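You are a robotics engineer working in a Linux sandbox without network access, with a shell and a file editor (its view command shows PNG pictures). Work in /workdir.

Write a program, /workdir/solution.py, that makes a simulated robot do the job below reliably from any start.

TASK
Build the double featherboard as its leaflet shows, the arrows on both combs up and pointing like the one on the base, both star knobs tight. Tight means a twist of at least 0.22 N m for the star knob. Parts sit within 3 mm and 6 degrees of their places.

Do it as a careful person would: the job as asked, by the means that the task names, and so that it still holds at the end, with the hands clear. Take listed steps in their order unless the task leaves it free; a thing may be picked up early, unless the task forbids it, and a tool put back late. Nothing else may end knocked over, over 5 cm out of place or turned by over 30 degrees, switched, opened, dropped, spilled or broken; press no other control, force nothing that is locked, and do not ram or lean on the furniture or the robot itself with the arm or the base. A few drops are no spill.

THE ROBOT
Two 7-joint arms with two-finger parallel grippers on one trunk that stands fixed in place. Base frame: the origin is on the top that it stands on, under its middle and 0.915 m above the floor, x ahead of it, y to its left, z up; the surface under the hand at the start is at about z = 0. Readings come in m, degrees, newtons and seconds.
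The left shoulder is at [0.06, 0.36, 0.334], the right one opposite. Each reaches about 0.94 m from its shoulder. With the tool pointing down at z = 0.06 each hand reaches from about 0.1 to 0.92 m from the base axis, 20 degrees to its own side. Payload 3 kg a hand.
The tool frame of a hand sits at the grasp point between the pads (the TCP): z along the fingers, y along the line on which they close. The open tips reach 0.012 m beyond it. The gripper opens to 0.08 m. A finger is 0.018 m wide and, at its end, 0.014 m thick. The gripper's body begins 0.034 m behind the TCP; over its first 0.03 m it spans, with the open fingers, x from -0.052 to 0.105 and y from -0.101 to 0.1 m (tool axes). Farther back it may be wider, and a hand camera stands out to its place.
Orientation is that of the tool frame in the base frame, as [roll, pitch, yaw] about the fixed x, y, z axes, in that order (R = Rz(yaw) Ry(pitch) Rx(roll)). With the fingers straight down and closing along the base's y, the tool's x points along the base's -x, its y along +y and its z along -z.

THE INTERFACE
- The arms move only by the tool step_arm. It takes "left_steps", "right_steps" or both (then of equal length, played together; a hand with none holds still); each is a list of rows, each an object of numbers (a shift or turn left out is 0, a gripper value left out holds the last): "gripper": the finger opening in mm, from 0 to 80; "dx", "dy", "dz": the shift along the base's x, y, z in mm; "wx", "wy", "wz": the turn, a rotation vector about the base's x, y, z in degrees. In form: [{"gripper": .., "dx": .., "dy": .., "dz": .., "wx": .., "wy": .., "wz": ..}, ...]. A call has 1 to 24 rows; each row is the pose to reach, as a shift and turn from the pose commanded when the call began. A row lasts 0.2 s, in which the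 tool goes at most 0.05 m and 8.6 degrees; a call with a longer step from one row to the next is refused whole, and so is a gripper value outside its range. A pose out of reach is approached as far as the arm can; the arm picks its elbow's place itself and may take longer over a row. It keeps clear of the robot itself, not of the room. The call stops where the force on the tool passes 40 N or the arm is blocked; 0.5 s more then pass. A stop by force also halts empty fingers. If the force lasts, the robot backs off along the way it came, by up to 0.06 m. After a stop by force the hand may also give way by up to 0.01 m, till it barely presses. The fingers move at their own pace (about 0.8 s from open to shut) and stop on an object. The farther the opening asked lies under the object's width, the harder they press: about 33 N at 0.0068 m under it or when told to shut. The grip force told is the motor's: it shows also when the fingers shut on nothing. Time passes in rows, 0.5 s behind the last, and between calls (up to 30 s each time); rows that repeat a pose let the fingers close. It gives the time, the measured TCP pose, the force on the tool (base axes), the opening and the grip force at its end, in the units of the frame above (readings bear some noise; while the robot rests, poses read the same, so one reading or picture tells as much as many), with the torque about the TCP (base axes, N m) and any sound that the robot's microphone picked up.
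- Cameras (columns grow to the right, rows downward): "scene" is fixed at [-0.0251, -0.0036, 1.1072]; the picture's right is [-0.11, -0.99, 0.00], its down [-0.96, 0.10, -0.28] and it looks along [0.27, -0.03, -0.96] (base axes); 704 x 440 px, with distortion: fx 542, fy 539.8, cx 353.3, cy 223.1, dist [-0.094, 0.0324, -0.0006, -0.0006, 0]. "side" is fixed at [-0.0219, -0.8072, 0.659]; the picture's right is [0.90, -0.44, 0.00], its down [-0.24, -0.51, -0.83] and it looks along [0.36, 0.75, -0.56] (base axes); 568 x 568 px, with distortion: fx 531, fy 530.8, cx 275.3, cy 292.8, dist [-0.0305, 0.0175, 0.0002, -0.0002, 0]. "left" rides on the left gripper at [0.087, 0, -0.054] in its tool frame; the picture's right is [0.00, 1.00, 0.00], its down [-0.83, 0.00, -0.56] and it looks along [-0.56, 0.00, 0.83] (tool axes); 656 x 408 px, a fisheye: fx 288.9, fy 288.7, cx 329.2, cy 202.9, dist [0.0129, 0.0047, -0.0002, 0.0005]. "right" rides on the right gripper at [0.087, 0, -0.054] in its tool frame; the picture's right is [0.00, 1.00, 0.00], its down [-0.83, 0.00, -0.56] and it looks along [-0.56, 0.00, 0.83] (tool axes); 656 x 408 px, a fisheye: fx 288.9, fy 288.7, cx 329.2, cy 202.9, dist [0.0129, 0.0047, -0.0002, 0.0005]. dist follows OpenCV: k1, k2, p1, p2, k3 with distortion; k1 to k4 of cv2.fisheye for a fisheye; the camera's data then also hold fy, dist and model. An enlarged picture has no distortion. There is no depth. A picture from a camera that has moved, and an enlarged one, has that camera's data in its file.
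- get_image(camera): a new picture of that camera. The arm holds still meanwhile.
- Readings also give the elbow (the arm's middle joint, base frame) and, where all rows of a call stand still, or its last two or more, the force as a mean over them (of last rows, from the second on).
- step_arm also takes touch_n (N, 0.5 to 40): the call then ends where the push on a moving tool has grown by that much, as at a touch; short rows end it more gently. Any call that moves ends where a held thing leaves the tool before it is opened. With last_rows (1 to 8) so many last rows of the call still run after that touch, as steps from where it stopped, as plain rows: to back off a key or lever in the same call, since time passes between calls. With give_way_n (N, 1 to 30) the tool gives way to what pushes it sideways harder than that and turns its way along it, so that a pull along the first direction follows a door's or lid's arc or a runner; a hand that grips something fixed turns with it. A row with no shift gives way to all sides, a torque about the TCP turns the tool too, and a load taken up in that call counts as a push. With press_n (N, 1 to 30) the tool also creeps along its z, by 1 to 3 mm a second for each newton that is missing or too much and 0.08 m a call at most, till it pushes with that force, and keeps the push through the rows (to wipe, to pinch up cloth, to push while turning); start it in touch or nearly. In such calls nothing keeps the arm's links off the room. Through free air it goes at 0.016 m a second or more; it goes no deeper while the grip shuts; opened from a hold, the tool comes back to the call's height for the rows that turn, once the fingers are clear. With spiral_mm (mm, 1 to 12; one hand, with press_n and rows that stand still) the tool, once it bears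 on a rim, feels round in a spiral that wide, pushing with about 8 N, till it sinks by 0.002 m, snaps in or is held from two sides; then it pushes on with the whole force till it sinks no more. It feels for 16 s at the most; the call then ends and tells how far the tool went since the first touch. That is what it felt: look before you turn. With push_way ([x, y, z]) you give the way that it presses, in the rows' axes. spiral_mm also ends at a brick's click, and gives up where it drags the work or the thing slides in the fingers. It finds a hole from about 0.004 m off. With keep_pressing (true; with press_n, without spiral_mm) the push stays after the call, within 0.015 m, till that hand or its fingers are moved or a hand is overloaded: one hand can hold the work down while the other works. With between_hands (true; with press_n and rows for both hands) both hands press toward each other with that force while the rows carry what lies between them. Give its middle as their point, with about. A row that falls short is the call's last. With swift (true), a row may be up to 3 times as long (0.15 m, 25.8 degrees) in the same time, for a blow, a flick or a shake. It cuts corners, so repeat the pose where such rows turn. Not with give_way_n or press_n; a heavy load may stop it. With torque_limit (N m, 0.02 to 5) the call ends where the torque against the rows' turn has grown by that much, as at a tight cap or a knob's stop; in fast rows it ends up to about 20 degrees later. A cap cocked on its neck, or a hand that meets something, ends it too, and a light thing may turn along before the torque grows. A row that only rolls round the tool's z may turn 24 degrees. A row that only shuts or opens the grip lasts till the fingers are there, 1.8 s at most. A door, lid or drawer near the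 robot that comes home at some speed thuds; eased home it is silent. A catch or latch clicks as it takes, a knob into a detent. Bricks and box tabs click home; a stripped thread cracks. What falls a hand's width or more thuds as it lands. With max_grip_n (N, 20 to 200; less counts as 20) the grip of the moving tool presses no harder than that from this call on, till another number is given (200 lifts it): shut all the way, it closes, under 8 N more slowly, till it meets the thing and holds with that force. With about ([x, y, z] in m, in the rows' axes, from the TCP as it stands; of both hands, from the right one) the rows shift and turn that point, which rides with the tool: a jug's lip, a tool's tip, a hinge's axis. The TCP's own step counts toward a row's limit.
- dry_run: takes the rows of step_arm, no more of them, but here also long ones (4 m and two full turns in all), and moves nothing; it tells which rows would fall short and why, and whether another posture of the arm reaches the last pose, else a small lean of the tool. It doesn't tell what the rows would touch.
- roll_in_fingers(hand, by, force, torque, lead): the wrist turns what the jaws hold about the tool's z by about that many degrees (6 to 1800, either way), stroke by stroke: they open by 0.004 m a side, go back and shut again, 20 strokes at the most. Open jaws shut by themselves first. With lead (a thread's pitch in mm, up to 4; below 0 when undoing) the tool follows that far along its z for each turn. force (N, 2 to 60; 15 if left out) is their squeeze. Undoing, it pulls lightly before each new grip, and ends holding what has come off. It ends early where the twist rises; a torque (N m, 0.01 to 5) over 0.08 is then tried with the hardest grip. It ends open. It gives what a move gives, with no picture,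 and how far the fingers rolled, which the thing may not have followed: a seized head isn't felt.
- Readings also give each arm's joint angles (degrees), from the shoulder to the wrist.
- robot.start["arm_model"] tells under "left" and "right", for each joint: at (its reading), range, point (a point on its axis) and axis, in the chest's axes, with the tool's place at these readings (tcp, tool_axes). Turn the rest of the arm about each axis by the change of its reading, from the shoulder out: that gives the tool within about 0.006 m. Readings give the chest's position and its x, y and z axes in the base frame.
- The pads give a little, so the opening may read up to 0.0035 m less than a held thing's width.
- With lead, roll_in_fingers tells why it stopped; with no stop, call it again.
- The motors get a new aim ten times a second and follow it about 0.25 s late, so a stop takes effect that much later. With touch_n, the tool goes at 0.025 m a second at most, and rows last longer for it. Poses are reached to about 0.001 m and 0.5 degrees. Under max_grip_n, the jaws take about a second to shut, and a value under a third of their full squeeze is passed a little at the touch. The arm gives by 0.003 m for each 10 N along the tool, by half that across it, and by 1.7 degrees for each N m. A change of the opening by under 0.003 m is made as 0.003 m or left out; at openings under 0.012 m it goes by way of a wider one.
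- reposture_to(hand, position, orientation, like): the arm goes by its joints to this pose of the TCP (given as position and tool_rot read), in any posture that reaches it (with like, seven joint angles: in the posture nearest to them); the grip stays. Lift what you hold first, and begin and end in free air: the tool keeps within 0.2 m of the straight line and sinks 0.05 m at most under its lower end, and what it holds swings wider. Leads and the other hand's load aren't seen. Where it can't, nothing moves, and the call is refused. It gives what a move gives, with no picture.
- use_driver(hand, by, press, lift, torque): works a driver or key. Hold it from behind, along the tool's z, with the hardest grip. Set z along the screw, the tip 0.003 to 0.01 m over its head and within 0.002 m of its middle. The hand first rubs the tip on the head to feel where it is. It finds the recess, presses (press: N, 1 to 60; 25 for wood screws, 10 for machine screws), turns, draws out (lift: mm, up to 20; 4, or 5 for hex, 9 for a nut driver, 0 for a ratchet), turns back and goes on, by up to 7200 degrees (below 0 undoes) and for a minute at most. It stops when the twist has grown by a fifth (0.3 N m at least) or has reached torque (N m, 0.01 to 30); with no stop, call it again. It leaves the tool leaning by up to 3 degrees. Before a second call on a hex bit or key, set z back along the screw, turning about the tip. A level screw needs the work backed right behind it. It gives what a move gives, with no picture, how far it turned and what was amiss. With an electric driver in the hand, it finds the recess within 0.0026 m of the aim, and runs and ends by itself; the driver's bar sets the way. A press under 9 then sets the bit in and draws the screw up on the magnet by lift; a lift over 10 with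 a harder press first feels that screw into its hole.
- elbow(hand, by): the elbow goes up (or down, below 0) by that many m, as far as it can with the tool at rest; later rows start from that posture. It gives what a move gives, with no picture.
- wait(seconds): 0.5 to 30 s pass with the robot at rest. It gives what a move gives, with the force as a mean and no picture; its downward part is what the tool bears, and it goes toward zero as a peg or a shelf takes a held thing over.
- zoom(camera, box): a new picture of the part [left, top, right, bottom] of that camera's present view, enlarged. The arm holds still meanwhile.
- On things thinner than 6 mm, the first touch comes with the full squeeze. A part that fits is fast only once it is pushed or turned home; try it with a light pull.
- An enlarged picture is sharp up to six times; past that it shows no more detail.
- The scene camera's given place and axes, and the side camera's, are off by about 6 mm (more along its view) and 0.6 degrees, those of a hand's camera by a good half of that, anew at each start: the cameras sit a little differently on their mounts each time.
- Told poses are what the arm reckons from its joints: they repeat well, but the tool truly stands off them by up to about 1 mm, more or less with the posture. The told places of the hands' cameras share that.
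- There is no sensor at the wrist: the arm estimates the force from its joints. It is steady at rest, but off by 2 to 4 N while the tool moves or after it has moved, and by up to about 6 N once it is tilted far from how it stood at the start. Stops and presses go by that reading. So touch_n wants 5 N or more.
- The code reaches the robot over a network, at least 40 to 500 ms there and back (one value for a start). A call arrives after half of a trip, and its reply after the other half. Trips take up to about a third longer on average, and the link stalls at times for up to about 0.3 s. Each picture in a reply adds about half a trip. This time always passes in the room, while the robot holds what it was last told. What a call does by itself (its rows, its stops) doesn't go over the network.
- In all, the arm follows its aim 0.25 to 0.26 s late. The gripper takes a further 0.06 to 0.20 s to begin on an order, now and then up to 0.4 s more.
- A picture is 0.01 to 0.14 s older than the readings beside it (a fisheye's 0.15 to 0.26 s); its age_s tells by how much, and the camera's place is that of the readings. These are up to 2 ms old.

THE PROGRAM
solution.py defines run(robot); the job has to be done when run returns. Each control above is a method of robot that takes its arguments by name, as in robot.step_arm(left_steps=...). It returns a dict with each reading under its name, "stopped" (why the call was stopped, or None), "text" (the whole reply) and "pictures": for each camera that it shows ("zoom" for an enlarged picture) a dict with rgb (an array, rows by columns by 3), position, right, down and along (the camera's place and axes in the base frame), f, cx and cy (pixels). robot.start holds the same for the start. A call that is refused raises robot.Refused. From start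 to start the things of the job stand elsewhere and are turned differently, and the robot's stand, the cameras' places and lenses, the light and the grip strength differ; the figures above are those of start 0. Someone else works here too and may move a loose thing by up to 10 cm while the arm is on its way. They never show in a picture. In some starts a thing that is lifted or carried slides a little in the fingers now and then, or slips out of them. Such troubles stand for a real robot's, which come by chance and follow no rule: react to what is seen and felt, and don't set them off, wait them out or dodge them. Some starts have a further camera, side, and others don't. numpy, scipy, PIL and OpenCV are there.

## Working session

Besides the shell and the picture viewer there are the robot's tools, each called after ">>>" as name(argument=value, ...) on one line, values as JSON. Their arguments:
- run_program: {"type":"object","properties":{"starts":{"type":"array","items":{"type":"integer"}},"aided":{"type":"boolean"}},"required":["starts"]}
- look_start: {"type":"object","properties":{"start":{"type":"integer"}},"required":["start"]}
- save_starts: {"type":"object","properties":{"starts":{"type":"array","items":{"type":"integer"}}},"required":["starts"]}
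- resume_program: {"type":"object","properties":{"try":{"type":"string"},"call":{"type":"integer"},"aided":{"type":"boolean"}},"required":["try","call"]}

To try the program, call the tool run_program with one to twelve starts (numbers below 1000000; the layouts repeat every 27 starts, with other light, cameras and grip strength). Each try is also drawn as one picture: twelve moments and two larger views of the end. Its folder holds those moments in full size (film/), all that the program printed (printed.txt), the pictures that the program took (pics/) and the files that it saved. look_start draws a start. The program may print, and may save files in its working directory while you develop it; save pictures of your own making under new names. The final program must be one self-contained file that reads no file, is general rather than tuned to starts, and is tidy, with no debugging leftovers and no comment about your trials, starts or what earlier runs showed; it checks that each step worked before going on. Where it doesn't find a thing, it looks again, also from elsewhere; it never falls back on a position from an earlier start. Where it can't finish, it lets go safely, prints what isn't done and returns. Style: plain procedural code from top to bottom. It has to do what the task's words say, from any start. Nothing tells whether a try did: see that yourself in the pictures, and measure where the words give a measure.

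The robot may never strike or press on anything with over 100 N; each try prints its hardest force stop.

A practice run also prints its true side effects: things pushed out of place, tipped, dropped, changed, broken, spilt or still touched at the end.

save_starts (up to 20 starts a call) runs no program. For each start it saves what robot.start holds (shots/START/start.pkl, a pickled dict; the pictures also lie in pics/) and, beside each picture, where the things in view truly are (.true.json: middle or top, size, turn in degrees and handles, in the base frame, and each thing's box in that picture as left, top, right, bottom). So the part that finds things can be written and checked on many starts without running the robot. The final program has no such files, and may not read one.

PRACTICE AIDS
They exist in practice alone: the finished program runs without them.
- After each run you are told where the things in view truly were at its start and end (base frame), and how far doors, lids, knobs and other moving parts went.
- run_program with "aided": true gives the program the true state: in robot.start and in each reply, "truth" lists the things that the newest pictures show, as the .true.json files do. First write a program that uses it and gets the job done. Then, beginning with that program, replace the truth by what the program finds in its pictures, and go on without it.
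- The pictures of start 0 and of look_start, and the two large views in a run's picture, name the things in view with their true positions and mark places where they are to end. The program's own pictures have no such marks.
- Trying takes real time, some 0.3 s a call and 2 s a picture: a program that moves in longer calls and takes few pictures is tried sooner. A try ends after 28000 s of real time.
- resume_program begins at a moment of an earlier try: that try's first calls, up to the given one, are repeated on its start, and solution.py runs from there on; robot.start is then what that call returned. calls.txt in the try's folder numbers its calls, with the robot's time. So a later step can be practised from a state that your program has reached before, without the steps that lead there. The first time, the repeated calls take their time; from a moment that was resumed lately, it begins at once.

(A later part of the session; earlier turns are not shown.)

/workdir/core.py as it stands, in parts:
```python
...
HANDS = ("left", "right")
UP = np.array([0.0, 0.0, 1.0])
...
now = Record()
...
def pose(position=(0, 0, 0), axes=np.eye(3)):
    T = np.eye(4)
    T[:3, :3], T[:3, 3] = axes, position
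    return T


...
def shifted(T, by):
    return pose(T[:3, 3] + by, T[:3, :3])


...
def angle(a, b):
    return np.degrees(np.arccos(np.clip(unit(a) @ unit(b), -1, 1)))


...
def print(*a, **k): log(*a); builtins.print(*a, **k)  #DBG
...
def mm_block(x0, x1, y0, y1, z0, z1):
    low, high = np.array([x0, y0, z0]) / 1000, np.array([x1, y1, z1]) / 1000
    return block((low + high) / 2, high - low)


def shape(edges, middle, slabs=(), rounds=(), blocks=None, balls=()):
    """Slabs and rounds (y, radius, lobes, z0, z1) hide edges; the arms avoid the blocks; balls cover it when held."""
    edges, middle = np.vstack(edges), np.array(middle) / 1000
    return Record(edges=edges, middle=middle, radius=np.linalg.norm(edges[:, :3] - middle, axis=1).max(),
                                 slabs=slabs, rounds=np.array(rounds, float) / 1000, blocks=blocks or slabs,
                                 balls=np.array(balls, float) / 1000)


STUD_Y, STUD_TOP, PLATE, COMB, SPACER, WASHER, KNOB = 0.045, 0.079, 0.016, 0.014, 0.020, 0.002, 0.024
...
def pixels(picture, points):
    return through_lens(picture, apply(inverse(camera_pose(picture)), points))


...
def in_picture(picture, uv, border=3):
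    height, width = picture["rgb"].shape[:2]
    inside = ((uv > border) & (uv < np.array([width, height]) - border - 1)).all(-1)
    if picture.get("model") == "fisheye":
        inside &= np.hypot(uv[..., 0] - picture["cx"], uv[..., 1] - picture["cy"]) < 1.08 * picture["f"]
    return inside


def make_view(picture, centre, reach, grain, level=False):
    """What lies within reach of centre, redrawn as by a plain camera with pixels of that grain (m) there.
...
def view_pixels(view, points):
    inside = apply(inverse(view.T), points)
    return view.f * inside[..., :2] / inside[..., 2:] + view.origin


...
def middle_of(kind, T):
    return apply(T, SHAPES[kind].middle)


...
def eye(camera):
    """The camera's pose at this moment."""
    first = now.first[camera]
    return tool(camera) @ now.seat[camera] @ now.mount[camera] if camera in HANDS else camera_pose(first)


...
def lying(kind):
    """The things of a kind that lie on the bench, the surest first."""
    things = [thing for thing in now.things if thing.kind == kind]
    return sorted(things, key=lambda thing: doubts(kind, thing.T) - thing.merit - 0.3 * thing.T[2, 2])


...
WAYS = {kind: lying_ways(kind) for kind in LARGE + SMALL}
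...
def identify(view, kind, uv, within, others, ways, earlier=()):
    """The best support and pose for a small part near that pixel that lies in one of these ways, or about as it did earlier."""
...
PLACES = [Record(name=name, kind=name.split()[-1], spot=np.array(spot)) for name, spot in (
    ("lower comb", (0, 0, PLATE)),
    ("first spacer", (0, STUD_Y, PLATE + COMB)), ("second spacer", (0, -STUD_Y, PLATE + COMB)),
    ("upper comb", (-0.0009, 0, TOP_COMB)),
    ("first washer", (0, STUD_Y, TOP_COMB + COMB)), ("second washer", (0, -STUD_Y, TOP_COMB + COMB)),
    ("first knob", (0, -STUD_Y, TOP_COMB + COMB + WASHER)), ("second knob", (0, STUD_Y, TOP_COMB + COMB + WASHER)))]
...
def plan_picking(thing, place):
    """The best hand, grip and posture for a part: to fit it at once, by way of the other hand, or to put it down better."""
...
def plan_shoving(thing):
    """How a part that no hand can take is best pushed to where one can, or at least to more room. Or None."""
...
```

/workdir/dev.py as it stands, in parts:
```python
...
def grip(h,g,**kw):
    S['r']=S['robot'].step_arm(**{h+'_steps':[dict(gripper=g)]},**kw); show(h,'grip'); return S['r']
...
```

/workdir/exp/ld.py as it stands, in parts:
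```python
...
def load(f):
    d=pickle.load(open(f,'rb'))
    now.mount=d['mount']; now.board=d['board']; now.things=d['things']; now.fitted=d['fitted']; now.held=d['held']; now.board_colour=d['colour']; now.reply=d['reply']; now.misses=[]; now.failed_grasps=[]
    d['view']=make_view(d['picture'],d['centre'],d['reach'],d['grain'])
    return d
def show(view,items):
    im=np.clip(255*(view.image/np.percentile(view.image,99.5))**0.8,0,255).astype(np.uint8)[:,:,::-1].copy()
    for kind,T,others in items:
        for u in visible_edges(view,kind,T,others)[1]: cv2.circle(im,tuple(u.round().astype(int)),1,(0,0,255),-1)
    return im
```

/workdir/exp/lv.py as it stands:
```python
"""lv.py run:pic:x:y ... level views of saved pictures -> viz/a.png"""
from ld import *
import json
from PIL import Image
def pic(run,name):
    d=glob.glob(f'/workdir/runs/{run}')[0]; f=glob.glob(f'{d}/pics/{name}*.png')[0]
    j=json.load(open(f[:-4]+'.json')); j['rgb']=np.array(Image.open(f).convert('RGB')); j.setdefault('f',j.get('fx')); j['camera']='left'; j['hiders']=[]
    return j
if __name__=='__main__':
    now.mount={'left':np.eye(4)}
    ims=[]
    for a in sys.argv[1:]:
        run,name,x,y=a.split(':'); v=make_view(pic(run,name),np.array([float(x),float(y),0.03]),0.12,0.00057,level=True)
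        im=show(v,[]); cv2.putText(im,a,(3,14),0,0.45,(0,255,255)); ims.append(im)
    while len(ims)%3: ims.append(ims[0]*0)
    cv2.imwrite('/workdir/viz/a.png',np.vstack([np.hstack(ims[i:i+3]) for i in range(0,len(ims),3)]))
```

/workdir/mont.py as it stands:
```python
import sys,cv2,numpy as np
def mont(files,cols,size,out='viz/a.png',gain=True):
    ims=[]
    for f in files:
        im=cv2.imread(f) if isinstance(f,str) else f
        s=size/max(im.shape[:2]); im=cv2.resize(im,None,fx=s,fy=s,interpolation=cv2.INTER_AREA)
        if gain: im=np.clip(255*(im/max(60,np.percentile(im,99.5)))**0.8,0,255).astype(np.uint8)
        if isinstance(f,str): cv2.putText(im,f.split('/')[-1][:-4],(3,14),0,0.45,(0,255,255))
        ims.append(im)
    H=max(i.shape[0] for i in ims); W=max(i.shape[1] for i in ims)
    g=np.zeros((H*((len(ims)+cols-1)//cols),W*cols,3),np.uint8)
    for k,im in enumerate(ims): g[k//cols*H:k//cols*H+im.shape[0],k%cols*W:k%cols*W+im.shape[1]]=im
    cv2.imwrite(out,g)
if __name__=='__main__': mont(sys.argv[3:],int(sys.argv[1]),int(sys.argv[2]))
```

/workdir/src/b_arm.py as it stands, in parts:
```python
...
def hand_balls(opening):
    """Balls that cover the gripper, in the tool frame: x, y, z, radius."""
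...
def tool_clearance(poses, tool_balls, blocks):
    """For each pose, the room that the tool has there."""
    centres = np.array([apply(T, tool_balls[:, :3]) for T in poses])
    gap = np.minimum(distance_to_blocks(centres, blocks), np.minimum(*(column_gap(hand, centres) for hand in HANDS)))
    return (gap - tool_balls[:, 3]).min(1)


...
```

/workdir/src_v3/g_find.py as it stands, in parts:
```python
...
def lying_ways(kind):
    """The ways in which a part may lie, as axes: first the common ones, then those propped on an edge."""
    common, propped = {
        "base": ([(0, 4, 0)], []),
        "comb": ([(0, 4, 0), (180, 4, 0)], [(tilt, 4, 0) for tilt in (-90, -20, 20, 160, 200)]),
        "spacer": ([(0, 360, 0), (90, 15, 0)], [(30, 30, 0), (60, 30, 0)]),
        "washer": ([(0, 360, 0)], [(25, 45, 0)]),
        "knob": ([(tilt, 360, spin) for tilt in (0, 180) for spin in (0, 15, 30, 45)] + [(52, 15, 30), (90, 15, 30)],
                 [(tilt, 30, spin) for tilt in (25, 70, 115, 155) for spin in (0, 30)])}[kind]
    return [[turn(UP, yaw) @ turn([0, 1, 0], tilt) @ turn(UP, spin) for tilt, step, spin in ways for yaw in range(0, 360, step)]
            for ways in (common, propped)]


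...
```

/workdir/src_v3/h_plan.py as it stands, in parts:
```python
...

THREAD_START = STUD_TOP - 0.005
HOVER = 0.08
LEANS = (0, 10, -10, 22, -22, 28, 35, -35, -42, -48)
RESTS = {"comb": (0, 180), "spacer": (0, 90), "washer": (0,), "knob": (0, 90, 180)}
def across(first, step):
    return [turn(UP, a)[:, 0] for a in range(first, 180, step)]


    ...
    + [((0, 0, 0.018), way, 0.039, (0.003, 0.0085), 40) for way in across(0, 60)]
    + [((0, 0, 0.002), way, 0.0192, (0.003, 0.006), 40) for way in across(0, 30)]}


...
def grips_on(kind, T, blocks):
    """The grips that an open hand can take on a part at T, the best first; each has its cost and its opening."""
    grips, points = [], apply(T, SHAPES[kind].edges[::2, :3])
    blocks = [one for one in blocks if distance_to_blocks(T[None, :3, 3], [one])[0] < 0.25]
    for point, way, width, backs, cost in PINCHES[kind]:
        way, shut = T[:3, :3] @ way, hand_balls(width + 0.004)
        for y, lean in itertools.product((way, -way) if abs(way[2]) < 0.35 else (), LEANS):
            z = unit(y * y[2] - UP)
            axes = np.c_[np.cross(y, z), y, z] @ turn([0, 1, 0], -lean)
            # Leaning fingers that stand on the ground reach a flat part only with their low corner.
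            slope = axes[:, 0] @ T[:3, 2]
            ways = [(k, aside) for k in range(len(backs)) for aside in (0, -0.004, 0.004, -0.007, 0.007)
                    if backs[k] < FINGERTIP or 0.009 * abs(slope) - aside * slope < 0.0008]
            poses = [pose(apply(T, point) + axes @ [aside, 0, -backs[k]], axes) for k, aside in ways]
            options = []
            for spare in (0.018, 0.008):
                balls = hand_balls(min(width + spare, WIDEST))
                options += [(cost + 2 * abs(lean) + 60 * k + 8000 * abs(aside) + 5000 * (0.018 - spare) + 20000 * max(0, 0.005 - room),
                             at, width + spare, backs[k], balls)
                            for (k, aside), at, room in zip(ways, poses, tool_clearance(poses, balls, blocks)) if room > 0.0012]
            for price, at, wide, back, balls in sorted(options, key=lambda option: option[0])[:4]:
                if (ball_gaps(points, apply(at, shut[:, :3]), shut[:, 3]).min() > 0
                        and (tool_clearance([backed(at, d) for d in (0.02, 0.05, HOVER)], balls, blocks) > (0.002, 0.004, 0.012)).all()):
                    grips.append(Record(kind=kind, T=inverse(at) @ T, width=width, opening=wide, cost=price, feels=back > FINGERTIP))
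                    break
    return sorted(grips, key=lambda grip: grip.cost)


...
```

```bash
cd /workdir; cat exp/k5.py; ls runs/036_start128/pics | grep png | awk -F_ '$1>=236 && $1<=284' | tr '\n' ' '
```

```text
from lv import *
import os
run=sys.argv[1]; c=np.array([float(sys.argv[2]),float(sys.argv[3]),0.024]); now.mount={'left':np.eye(4)}
ims=[]; last=None
for f in sorted(glob.glob(f'/workdir/runs/{run}/pics/*.png')):
    n=os.path.basename(f)[:-4]
    if int(n.split('_')[0])>int(sys.argv[4]): break
    p=pic(run,n)
    if not in_picture(p,pixels(p,c[None]),8).all() or (c-p['position'])@p['along']<0.02: continue
    if last is not None and np.linalg.norm(last-p['position'])<0.003: continue
    last=np.array(p['position'])
    im=show(make_view(p,c,0.05,0.0005),[]); cv2.putText(im,n,(3,14),0,0.45,(0,255,255)); ims.append(im)
while len(ims)%7: ims.append(ims[0]*0)
cv2.imwrite('/workdir/viz/a.png',np.vstack([np.hstack(ims[i:i+7]) for i in range(0,len(ims),7)]))
240_zoom.png 241_zoom.png 251_zoom.png 252_zoom.png 257_zoom.png 258_zoom.png 264_zoom.png 280_zoom.png 281_zoom.png 
```

```bash
cd /workdir; cat exp/lv.py exp/ld.py; for n in 240 241 251 252 257 258 264 280; do python3 -c "
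import json;d=json.load(open('runs/036_start128/pics/${n}_zoom.json'));print($n,{k:(v if not isinstance(v,list) else [round(x,3) for x in v]) for k,v in d.items()})" | cut -c1-330; done
```

```text
"""lv.py run:pic:x:y ... level views of saved pictures -> viz/a.png"""
from ld import *
import json
from PIL import Image
def pic(run,name):
    d=glob.glob(f'/workdir/runs/{run}')[0]; f=glob.glob(f'{d}/pics/{name}*.png')[0]
    j=json.load(open(f[:-4]+'.json')); j['rgb']=np.array(Image.open(f).convert('RGB')); j.setdefault('f',j.get('fx')); j['camera']='left'; j['hiders']=[]
    return j
if __name__=='__main__':
    now.mount={'left':np.eye(4)}
    ims=[]
    for a in sys.argv[1:]:
        run,name,x,y=a.split(':'); v=make_view(pic(run,name),np.array([float(x),float(y),0.03]),0.12,0.00057,level=True)
        im=show(v,[]); cv2.putText(im,a,(3,14),0,0.45,(0,255,255)); ims.append(im)
    while len(ims)%3: ims.append(ims[0]*0)
    cv2.imwrite('/workdir/viz/a.png',np.vstack([np.hstack(ims[i:i+3]) for i in range(0,len(ims),3)]))
import sys,pickle,glob,numpy as np,cv2
sys.path.insert(0,'/workdir')
import core
from core import *
np.set_printoptions(precision=2,suppress=True,linewidth=200)
def load(f):
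    d=pickle.load(open(f,'rb'))
    now.mount=d['mount']; now.board=d['board']; now.things=d['things']; now.fitted=d['fitted']; now.held=d['held']; now.board_colour=d['colour']; now.reply=d['reply']; now.misses=[]; now.failed_grasps=[]
    d['view']=make_view(d['picture'],d['centre'],d['reach'],d['grain'])
    return d
def show(view,items):
    im=np.clip(255*(view.image/np.percentile(view.image,99.5))**0.8,0,255).astype(np.uint8)[:,:,::-1].copy()
    for kind,T,others in items:
        for u in visible_edges(view,kind,T,others)[1]: cv2.circle(im,tuple(u.round().astype(int)),1,(0,0,255),-1)
    return im
240 {'position': [0.361, -0.017, 0.183], 'right': [-1.0, 0.008, -0.003], 'down': [0.005, 0.828, 0.561], 'along': [0.007, 0.561, -0.828], 'f': 152.9, 'cx': 327.8, 'cy': 327.8, 'age_s': 0.208}
241 {'position': [0.361, -0.017, 0.183], 'right': [-1.0, 0.008, -0.003], 'down': [0.005, 0.828, 0.561], 'along': [0.007, 0.561, -0.828], 'f': 343.0, 'cx': 328.3, 'cy': 183.4, 'age_s': 0.215}
251 {'position': [0.274, -0.019, 0.129], 'right': [-1.0, -0.008, -0.002], 'down': [-0.008, 0.81, 0.587], 'along': [-0.003, 0.587, -0.81], 'f': 308.0, 'cx': 169.7, 'cy': 203.3, 'age_s': 0.214}
252 {'position': [0.274, -0.019, 0.129], 'right': [-1.0, -0.008, -0.002], 'down': [-0.008, 0.81, 0.587], 'along': [-0.003, 0.587, -0.81], 'f': 345.6, 'cx': 325.9, 'cy': 183.2, 'age_s': 0.2}
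257 {'position': [0.274, -0.019, 0.195], 'right': [-1.0, -0.008, -0.003], 'down': [-0.008, 0.811, 0.585], 'along': [-0.003, 0.585, -0.811], 'f': 462.1, 'cx': 199.4, 'cy': 287.0, 'age_s': 0.19}
258 {'position': [0.274, -0.019, 0.195], 'right': [-1.0, -0.008, -0.003], 'down': [-0.008, 0.811, 0.585], 'along': [-0.003, 0.585, -0.811], 'f': 494.2, 'cx': 327.1, 'cy': 229.4, 'age_s': 0.203}
264 {'position': [0.296, -0.092, 0.16], 'right': [0.501, -0.865, -0.011], 'down': [-0.714, -0.42, 0.561], 'along': [-0.49, -0.273, -0.828], 'f': 1225.6, 'cx': 335.5, 'cy': 385.3, 'age_s': 0.166}
280 {'position': [0.174, 0.146, 0.173], 'right': [0.004, 1.0, 0.003], 'down': [0.825, -0.004, 0.565], 'along': [0.565, 0.0, -0.825], 'f': 217.7, 'cx': 466.7, 'cy': 466.7, 'age_s': 0.189}
```

>>> save_starts(starts=[128])

```text
shots/128: start.pkl, pics/000_scene.true.json, pics/000_right.true.json, pics/000_left.true.json, pics/000_side.true.json
```

```bash
cd /workdir; python3 -c "
import json
d=json.load(open('shots/128/pics/000_scene.true.json'))
print(json.dumps(d)[:2500])"; python3 mont.py 2 700 runs/036_start128/film/00_0s.png runs/036_start128/film/05_310s.png runs/036_start128/film/06_426s.png runs/036_start128/film/11_1319s.png
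```

```text
{"time_s": 0.0, "things": [{"name": "maple featherboard comb", "centre": [0.235, 0.334, 0.027], "size": [0.152, 0.056, 0.014], "yaw": -90.0, "tilt": 0, "foot_top_z": [0.02, 0.034], "box": [253, 202, 306, 234]}, {"name": "aluminium spacer", "centre": [0.429, -0.085, 0.022], "size": [0.022, 0.022, 0.02], "yaw": -52.0, "tilt": 0, "foot_top_z": [0.012, 0.032], "box": [433, 194, 441, 204]}, {"name": "brass washer", "centre": [0.22, -0.135, 0.021], "size": [0.024, 0.024, 0.002], "yaw": 180.0, "tilt": 0, "foot_top_z": [0.02, 0.022], "box": [435, 265, 444, 274]}, {"name": "maple featherboard comb", "centre": [0.365, 0.334, 0.027], "size": [0.152, 0.056, 0.014], "yaw": -90.0, "tilt": 180, "foot_top_z": [0.02, 0.034], "box": [271, 164, 321, 194]}, {"name": "aluminium spacer", "centre": [0.164, -0.071, 0.022], "size": [0.022, 0.022, 0.02], "yaw": -31.0, "tilt": 0, "foot_top_z": [0.012, 0.032], "box": [407, 277, 417, 287]}, {"name": "brass washer", "centre": [0.31, -0.135, 0.021], "size": [0.024, 0.024, 0.002], "yaw": 180.0, "tilt": 0, "foot_top_z": [0.02, 0.022], "box": [441, 235, 451, 244]}, {"name": "star knob", "centre": [0.39, -0.003, 0.024], "size": [0.036, 0.039, 0.024], "yaw": -178.0, "tilt": 0, "foot_top_z": [0.012, 0.036], "box": [400, 194, 414, 208]}, {"name": "star knob", "centre": [0.24, -0.274, 0.024], "size": [0.036, 0.039, 0.024], "yaw": 62.0, "tilt": 0, "foot_top_z": [0.012, 0.036], "box": [485, 268, 501, 284]}, {"name": "trivet leaflet", "centre": [0.581, -0.1, 0.133], "size": [0.42, 0.193, 0.265], "yaw": -90.0, "tilt": 0, "foot_top_z": [0.0, 0.265], "box": [376, 69, 561, 206]}, {"name": "featherboard leaflet", "centre": [0.582, 0.353, 0.133], "size": [0.42, 0.193, 0.265], "yaw": -90.0, "tilt": 0, "foot_top_z": [0.0, 0.265], "box": [241, 63, 387, 167]},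 {"name": "blue kit board", "centre": [0.31, 0.1, 0.01], "size": [0.76, 0.31, 0.02], "yaw": -90.0, "tilt": 0, "foot_top_z": [0.0, 0.02], "box": [236, 146, 501, 310]}, {"name": "ear defenders", "centre": [0.53, -0.416, 0.041], "size": [0.126, 0.191, 0.082], "yaw": -90.0, "tilt": 0, "foot_top_z": [0.0, 0.082], "handles": [[0.62, -0.416, 0.017]], "box": [527, 172, 578, 229]}, {"name": "featherboard base", "centre": [0.237, 0.1, 0.051], "size": [0.17, 0.074, 0.079], "yaw": -90.0, "tilt": 0, "foot_top_z": [0.012, 0.091], "box": [324, 216, 390, 261]}]}
```

View /workdir/viz/a.png

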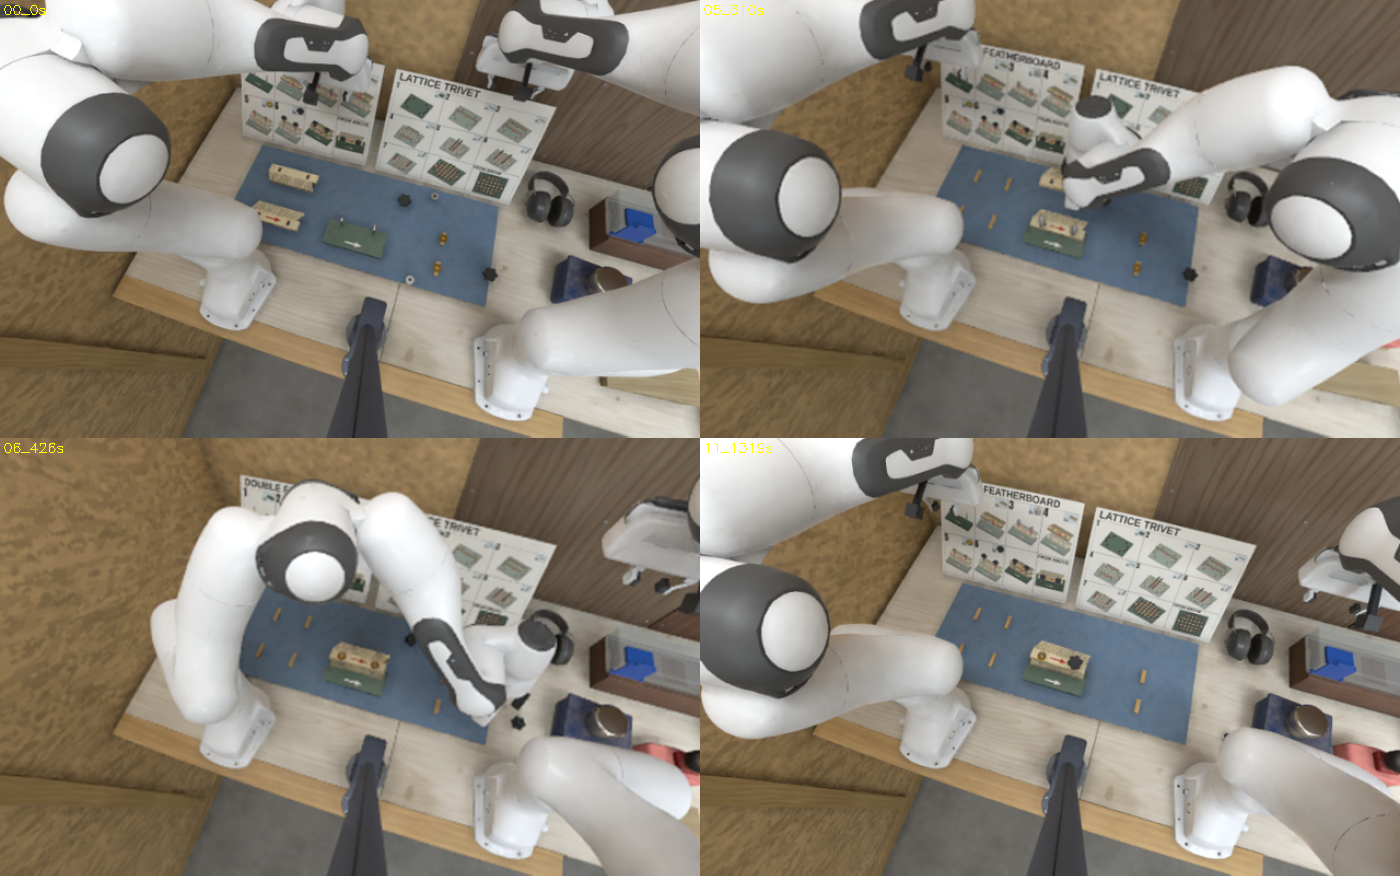

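```bash
cd /workdir/exp; export OMP_NUM_THREADS=1 OPENBLAS_NUM_THREADS=1; ls ../runs/036_start128/pics | grep png | awk -F_ '$1>=280 && $1<=330' | tr '\n' ' '; python3 - <<'E'
from lv import *
import os
run='036_start128'; now.mount={'left':np.eye(4)}
rows=[]
for c in ([0.24,-0.30,0.024],[0.39,-0.003,0.024]):
    c=np.array(c); ims=[]
    for f in sorted(glob.glob(f'/workdir/runs/{run}/pics/*.png')):
        n=os.path.basename(f)[:-4]; k=int(n.split('_')[0])
        if k<200 or k>325: continue
        p=pic(run,n)
        if not in_picture(p,pixels(p,c[None]),2).all() or (c-p['position'])@p['along']<0.005: continue
        im=show(make_view(p,c,0.09,0.0009),[]); cv2.putText(im,n,(3,14),0,0.45,(0,255,255)); ims.append(im)
    while len(ims)%7 or not ims: ims.append(np.zeros((201,201,3),np.uint8) if not ims else ims[0]*0)
    rows+= [np.hstack(ims[i:i+7]) for i in range(0,len(ims),7)]
w=max(r.shape[1] for r in rows)
cv2.imwrite('/workdir/viz/a.png',np.vstack([np.pad(r,((0,0),(0,w-r.shape[1]),(0,0))) for r in rows]))
E
```

```text
280_zoom.png 281_zoom.png 296_zoom.png 297_zoom.png 301_zoom.png 315_zoom.png 316_zoom.png 327_zoom.png 328_zoom.png 
```

View /workdir/viz/a.png

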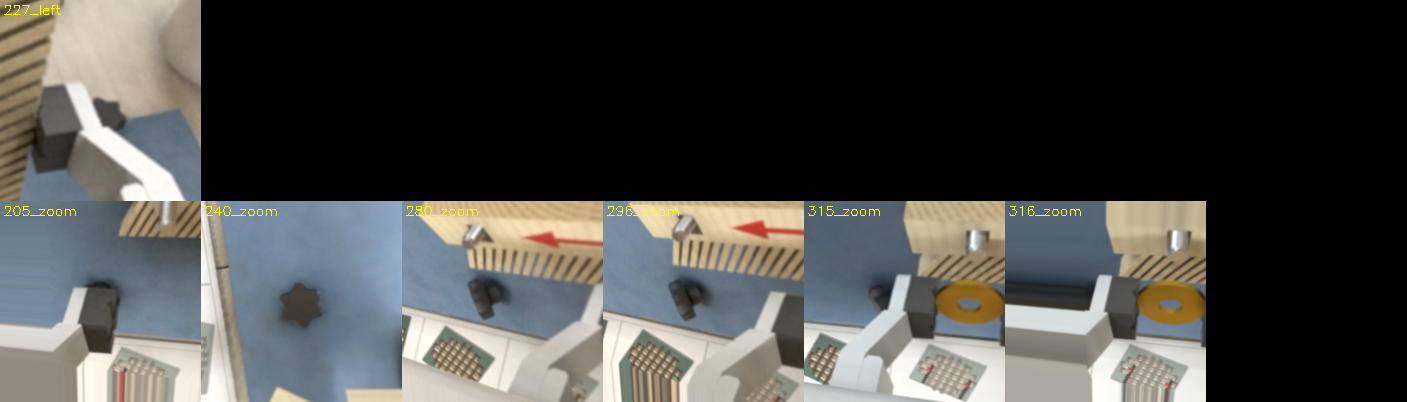

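```bash
cd /workdir; awk -F'[][]' '$2>=1098 && $2<=1240' runs/036_start128/log.txt | cut -c1-260 | head -40; ls runs/036_start128/*.jpg | tail -8; python3 mont.py 4 400 $(ls runs/036_start128/*hover.jpg | tail -4)
```

```text
[1098] base right 0.56 at [0.2602 0.1002 0.012 ] moved [0.5994 0.4218 0.1083] yaw -0.5
[1098] inspect right first knob 0.61 True off [-0.2484  0.232  -0.4182] tilt 0.1 yaw -8.7
[1098] watch 0.71 [ 0.6135  0.0117 -0.3159] tilt 0.2 yaw -2.0
[1098] plan left knob plan_handover lean 35 yaw 54 cost 110 433
[1112] hover left knob 0.47 then 0.45 colour True at [ 0.2414 -0.3609  0.012 ] moved [0.1459 0.4336 0.2117] tilt 180
[1124] grasp left knob True opening 0.0 off [-0.4143  0.1359  0.0627]
[1136] scan right [ 0.2412 -0.3613  0.012 ] [('base', [237, 100, 28], 0, 0.45), ('knob', [226, -381, 12], 180, 0.59)]
[1136] plan right knob plan_setting_down lean 48 yaw 54 cost 136 412
[1148] hover right knob 0.43 then 0.42 colour True at [ 0.2251 -0.3819  0.012 ] moved [-0.5877 -0.4433  0.3909] tilt 180
[1158] grasp right knob False opening 0.0375 off [-0.5  0.6  5.2]
[1165] scan right [ 0.2257 -0.3815  0.012 ] [('base', [237, 100, 28], 0, 0.45), ('knob', [225, -381, 12], 180, 0.66)]
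[1165] plan right knob plan_setting_down lean 48 yaw 53 cost 136 410
[1177] hover right knob 0.43 then 0.42 colour True at [ 0.2244 -0.3816  0.012 ] moved [-0.6192 -0.5244  0.2926] tilt 180
[1186] grasp right knob False opening 0.0372 off [-1.4  0.2  4.4]
[1193] scan right [ 0.225 -0.381  0.012] [('base', [237, 100, 28], 0, 0.45), ('knob', [225, -381, 12], 180, 0.67)]
[1193] plan left knob plan_setting_down lean 48 yaw 53 cost 136 601
[1209] hover left knob 0.42 then 0.42 colour True at [ 0.2246 -0.381   0.012 ] moved [-0.4375  0.3829  0.3374] tilt 180
[1218] grasp left knob True opening 0.0 off [ 1.1  0.1 -0. ]
[1228] scan right [ 0.225  -0.3814  0.012 ] [('base', [237, 100, 28], 0, 0.45), ('knob', [204, -399, 12], 180, 0.6)]
[1240] scan right [ 0.2043 -0.3994  0.012 ] [('base', [237, 100, 28], 0, 0.45), ('knob', [204, -400, 12], 180, 0.61)]
[1240] scan right [ 0.2041 -0.3995  0.012 ] [('base', [237, 100, 28], 0, 0.45), ('knob', [204, -400, 12], 180, 0.63)]
[1240] scan right [ 0.2041 -0.3995  0.012 ] [('base', [237, 100, 28], 0, 0.45), ('knob', [204, -400, 12], 180, 0.62)]
[1240] scan right [ 0.2041 -0.3995  0.012 ] [('base', [237, 100, 28], 0, 0.45), ('knob', [204, -400, 12], 180, 0.63)]
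[1240] scan right [ 0.2041 -0.3995  0.012 ] [('base', [237, 100, 28], 0, 0.45), ('knob', [204, -400, 12], 180, 0.63)]
[1240] scan right [ 0.2041 -0.3995  0.012 ] [('base', [237, 100, 28], 0, 0.45), ('knob', [204, -400, 12], 180, 0.63)]
[1240] scan right [ 0.2041 -0.3995  0.012 ] [('base', [237, 100, 28], 0, 0.45), ('knob', [204, -400, 12], 180, 0.63)]
[1240] scan right [ 0.2041 -0.3995  0.012 ] [('base', [237, 100, 28], 0, 0.45), ('knob', [204, -400, 12], 180, 0.63)]
[1240] scan right [ 0.2041 -0.3995  0.012 ] [('base', [237, 100, 28], 0, 0.45), ('knob', [204, -400, 12], 180, 0.62)]
[1240] scan right [ 0.2041 -0.3995  0.012 ] [('base', [237, 100, 28], 0, 0.45), ('knob', [204, -400, 12], 180, 0.62)]
runs/036_start128/v075_926_inspect.jpg
runs/036_start128/v076_1098_base.jpg
runs/036_start128/v077_1098_inspect.jpg
runs/036_start128/v078_1098_inspect.jpg
runs/036_start128/v079_1112_hover.jpg
runs/036_start128/v080_1148_hover.jpg
runs/036_start128/v081_1177_hover.jpg
runs/036_start128/v082_1209_hover.jpg
```

View /workdir/viz/a.png

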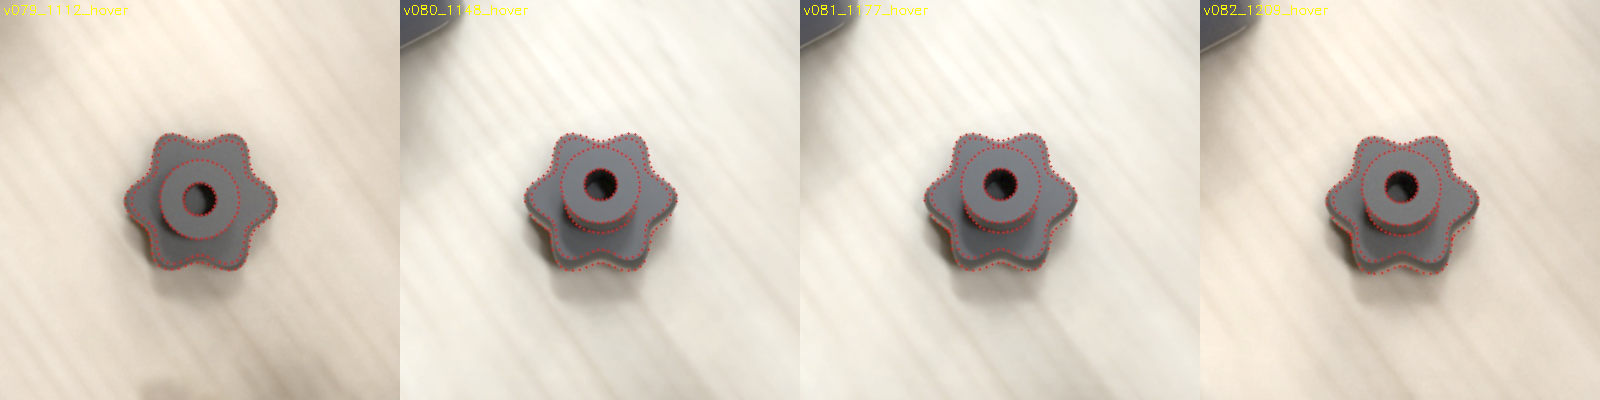

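```bash
cd /workdir; cp -r src src_v4; python3 - <<'E'
import re
p='src/h_plan.py'; s=open(p).read()
s=s.replace('''    + [((0, 0, 0.002), way, 0.0192, (0.003, 0.006), 40) for way in across(0, 30)]}
''','''    + [((0, 0, 0.002), way, HUB, (0.005, 0.008), 40) for way in across(0, 30)]}
''')
s=s.replace('''THREAD_START = STUD_TOP - 0.005
''','''THREAD_START = STUD_TOP - 0.005
HUB, KNOB_HEAD = 0.0192, mm_block(-20, 20, -20, 20, 12, 24)
''')
s=s.replace('''        way, shut = T[:3, :3] @ way, hand_balls(width + 0.004)
''','''        way, shut = T[:3, :3] @ way, hand_balls(width + 0.004)
        around = blocks + [(T @ KNOB_HEAD[0], KNOB_HEAD[1])] * (width == HUB)
''')
s=s.replace('''zip(ways, poses, tool_clearance(poses, balls, blocks)) if room > 0.0012]''','''zip(ways, poses, tool_clearance(poses, balls, around)) if room > 0.0012]''')
open(p,'w').write(s)
p='src/g_find.py'; s=open(p).read()
s=s.replace('''+ [(52, 15, 30), (90, 15, 30)],''','''+ [(47, 15, 0), (52, 15, 30), (90, 15, 30)],''')
open(p,'w').write(s)
E
python3 build.py; cat exp/p1.sh | head -30; sed -n 1,60p exp/p2.py; cat exp/fake.py; ls runs/036_start128/*hover.pkl
```

```text
export OMP_NUM_THREADS=1 OPENBLAS_NUM_THREADS=1
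python3 p1.py 0 > p1a.txt & python3 p1.py 1 > p1b.txt; wait
cat p1a.txt p1b.txt | sort -n | python3 -c "
import sys,re
for l in sys.stdin:
    h,*r=l.strip().split(' ',2); parts=r[1].split(' | ')
    s=' | '.join(re.sub(r' [\d.]+s$','',p) for p in parts if 'FAIL' in p or not re.match(r'.:.f l(\d|10|11) g\d\d? c(-?\d\d?|[123]\d\d) ',p) and not re.match(r'c:.h l\d+ g\d\d? ',p))
    if s: print(h,r[0],s)"
from p1 import *
def story(i,kind,n=0):
    world(i)
    places=[p for p in PLACES]
    ths=sorted([t for t in now.things if t.kind==kind],key=lambda t:-10.0*(angle(t.T[:3,2],UP)>8)+t.T[2,3])
    th=ths[n]; place=[p for p in PLACES if p.kind==kind][1]
    for p in PLACES[:PLACES.index(place)]:
        now.fitted[p.name]=Record(kind=p.kind,spot=p.spot,T=pose(p.spot))
        forget([t for t in now.things if t.kind==p.kind and t is not th][0])
    print(i,'board',now.board[:2,3],kind,middle_of(kind,th.T),th.T[:3,2])
    for rnd in range(5):
        t=time.time()
        try: pl=plan_picking(th,place)
        except Trouble as e: print('  FAIL',e); return th
        print(f"  {pl.hand} {pl.sequel.__name__} lean {angle(pl.at[:3,2],-UP):.0f} z {pl.at[:3,2]} g{pl.grip.cost:.0f} c{pl.cost:.0f} {time.time()-t:.1f}s")
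        forget(th)
        if pl.sequel is not plan_setting_down: return
        for rest,slack in [(rest, 18) for rest in RESTS[kind]] + [(0, 180)]:
            sd=plan_setting_down(pl.hand,pl.grip,rest,pl.posture,slack)
            if sd: break
        R=right_way_up(th.kind,sd.T)[:3,:3]
        if rest==0 or rest==180: R=upright(R@np.diag([1,1,1] if R[2,2]>0 else [1,-1,-1]))@np.diag([1,1,1] if R[2,2]>0 else [1,-1,-1])
        else: z=unit(R[:,2]*[1,1,0]); R=turn(np.cross(R[:,2],z)+1e-9,angle(R[:,2],z))@R
        th=add_thing(th.kind,lay(th.kind,R,np.r_[middle_of(th.kind,sd.T)[:2],0.012]),2)
        print('   -> rest',rest,middle_of(kind,th.T),th.T[:3,2])
if __name__=='__main__':
    for a in sys.argv[1:]:
        i,k=a.split(':'); story(int(i),{'s':'spacer','k':'knob','w':'washer'}[k])
"""Offline stand-in for the cameras: serves the pictures that a run saved."""
from lv import *
import os,time
def setup(run,name,statefile=None,hand=None):
    d=glob.glob(f'/workdir/runs/{run}')[0]
    st=load(glob.glob(f'{d}/{statefile}*.pkl')[0])
    for k,p in now.fitted.items(): p.spot=[q.spot for q in PLACES if q.name==k][0]
    files=sorted(glob.glob(f'{d}/pics/*.png')); i=[k for k,f in enumerate(files) if os.path.basename(f).startswith(name)][0]
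    full=pic(run,name); hand=hand or ('left' if 'left' in files[i] else 'right'); full['camera']=hand
    pics=[full]
    for f in files[max(i-8,0):i+14]:
        p=pic(run,os.path.basename(f)[:-4]); p['camera']=hand
        if np.linalg.norm(np.array(p['position'])-full['position'])<0.002: pics.append(p)
    def close_up(camera,centre,reach):
        ring=centre+np.c_[circle(reach*0.75,8),np.zeros(8)]
        return max(pics,key=lambda p:(in_picture(p,pixels(p,ring)).mean(),p['f']))
    core.close_up=close_up; core.photo=lambda c:full; core.eye=lambda c:camera_pose(full); core.draw=lambda *a:None
    now.spot=np.zeros(3)
    return hand,full
def tell(): return [(t.kind,(1000*middle_of(t.kind,t.T)).round().astype(int).tolist(),round(angle(t.T[:3,2],UP)),round(float(t.merit),2)) for t in now.things]
runs/036_start128/v001_40_hover.pkl
runs/036_start128/v002_78_hover.pkl
runs/036_start128/v009_130_hover.pkl
runs/036_start128/v014_173_hover.pkl
runs/036_start128/v018_220_hover.pkl
runs/036_start128/v023_267_hover.pkl
runs/036_start128/v031_339_hover.pkl
runs/036_start128/v036_384_hover.pkl
runs/036_start128/v041_427_hover.pkl
runs/036_start128/v042_454_hover.pkl
runs/036_start128/v052_636_hover.pkl
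runs/036_start128/v062_820_hover.pkl
runs/036_start128/v069_882_hover.pkl
runs/036_start128/v079_1112_hover.pkl
runs/036_start128/v080_1148_hover.pkl
runs/036_start128/v081_1177_hover.pkl
runs/036_start128/v082_1209_hover.pkl
```

```bash
cd /workdir/exp; export OMP_NUM_THREADS=1 OPENBLAS_NUM_THREADS=1; cat p1.py | head -50; cat > t128.py <<'E'
from ld import *
import time
now.seat={h:pose([0.087,0,-0.054],np.c_[[0,1,0],[-0.83,0,-0.56],[-0.56,0,0.83]]) for h in HANDS}
ims=[]
for f in ('v042_454','v052_636','v062_820'):
    d=load(f'/workdir/runs/036_start128/{f}_hover.pkl'); kind,T,others=d['items'][0]; view=d['view']
    t=time.time(); m,T2=identify(view,kind,view_pixels(view,middle_of(kind,T)),0.018,others,WAYS[kind][0],earlier=[T])
    print(f,round(m,2),1000*middle_of(kind,T2),angle(T2[:3,2],UP),time.time()-t); ims.append(cv2.resize(show(view,[(kind,T2,others)]),(400,400)))
cv2.imwrite('/workdir/viz/a.png',np.hstack(ims))
for f in ('v079_1112','v080_1148'):
    d=load(f'/workdir/runs/036_start128/{f}_hover.pkl'); kind,T,others=d['items'][0]
    th=lying('knob')[0]; th.T=T
    for dx,dy in ((0,0),(-0.02,-0.018)):
        th.T=shifted(T,[dx,dy,0]); t=time.time()
        try:
            pl=plan_picking(th,PLACES[7])
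            print(f"  {pl.hand} {pl.sequel.__name__} lean {angle(pl.at[:3,2],-UP):.0f} w {pl.grip.width} z {pl.at[:3,2]} g{pl.grip.cost:.0f} c{pl.cost:.0f} {time.time()-t:.1f}s", 1000*pl.grip.T[:3,3])
        except Trouble as e:
            print('fail',e, plan_shoving(th))
E
python3 t128.py
```

```text
import sys; sys.path.insert(0,'/workdir')
from core import *
import core
from lib import *
import time
np.set_printoptions(precision=3,suppress=True,linewidth=160)
def world(i):
    st=load_start(i); now.reply=st; now.random=np.random.default_rng(0); now.held=dict.fromkeys(HANDS); now.fitted={}; now.misses=[]; now.failed_grasps=[]; now.things=[]; now.seat={h:pose([0.087,0,-0.054]) for h in HANDS}
    b=true_board(i); now.board=pose([b[0],b[1],0]); add_thing('base',pose([b[0]-0.05,b[1],0.012]),1)
    add_thing('comb',pose([b[0]-0.075-0.0145,b[1]+0.234,0.02]),1); add_thing('comb',pose([b[0]+0.055+0.0145,b[1]+0.234,0.034],turn([0,1,0],180)),1)
    for p in true_parts(i):
        k=p['kind']
        if k in SMALL:
            t=p['tilt'] if p['tilt']>8 else 0
            if t in (0,180): R=turn(UP,p['yaw']+90)@turn([0,1,0],t)
            else: R=turn(UP,p['yaw']+(0 if k=='spacer' else KY))@turn([0,1,0],t)@turn(UP,30)
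            z=0.02 if k=='washer' else (0.012 if p['centre'][2]>0.02 else 0)
            add_thing(k,lay(k,R,np.r_[p['centre'][:2],z]),1)
KY=90
if __name__=='__main__':
  for i in range(int(sys.argv[1]),27,2):
    world(i); out=[]; t0=time.time()
    for n,place in enumerate(PLACES):
        for rnd in range(4):
            th=lying(place.kind)[0]; t=time.time()
            try: pl=plan_picking(th,place)
            except Trouble as e: out.append('FAIL '+str(e)); forget(th); break
            lean=angle(pl.at[:3,2],-UP)
            out.append(f"{place.kind[0]}:{pl.hand[0]}{pl.sequel.__name__[5]} l{lean:.0f} g{pl.grip.cost:.0f} c{pl.cost:.0f} {time.time()-t:.1f}s")
            forget(th)
            if pl.sequel is plan_setting_down:
                for rest in RESTS[th.kind]:
                    sd=plan_setting_down(pl.hand,pl.grip,rest,pl.posture)
                    if sd: break
                R=right_way_up(th.kind,sd.T)[:3,:3]
                if rest==0: R=upright(R)
                add_thing(th.kind,lay(th.kind,R,np.r_[middle_of(th.kind,sd.T)[:2],0.012]),2)
            else: break
        now.fitted[place.name]=Record(kind=place.kind,spot=place.spot,T=pose(place.spot))
    print(i,round(time.time()-t0),' | '.join(out),flush=True)
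v042_454 0.58 [389.78 -18.02  26.66] 47.081177383018286 0.9075586795806885
v052_636 0.53 [389.77 -18.55  27.06] 47.33326350662028 0.9399096965789795
v062_820 0.6 [389.94 -17.76  26.93] 48.547272766445964 0.9472713470458984
  left plan_handover lean 10 w 0.0192 z [-0.1  -0.14 -0.98] g120 c565 1.1s [-0.35  0.    6.03]
  right plan_setting_down lean 48 w 0.0192 z [-0.44 -0.6  -0.67] g207 c488 0.8s [-2.51 -0.    3.66]
  right plan_setting_down lean 48 w 0.0192 z [-0.44 -0.6  -0.67] g207 c394 0.8s [-2.51 -0.    3.66]
fail no hand can take the knob at [ 0.2  -0.4   0.02] None
```

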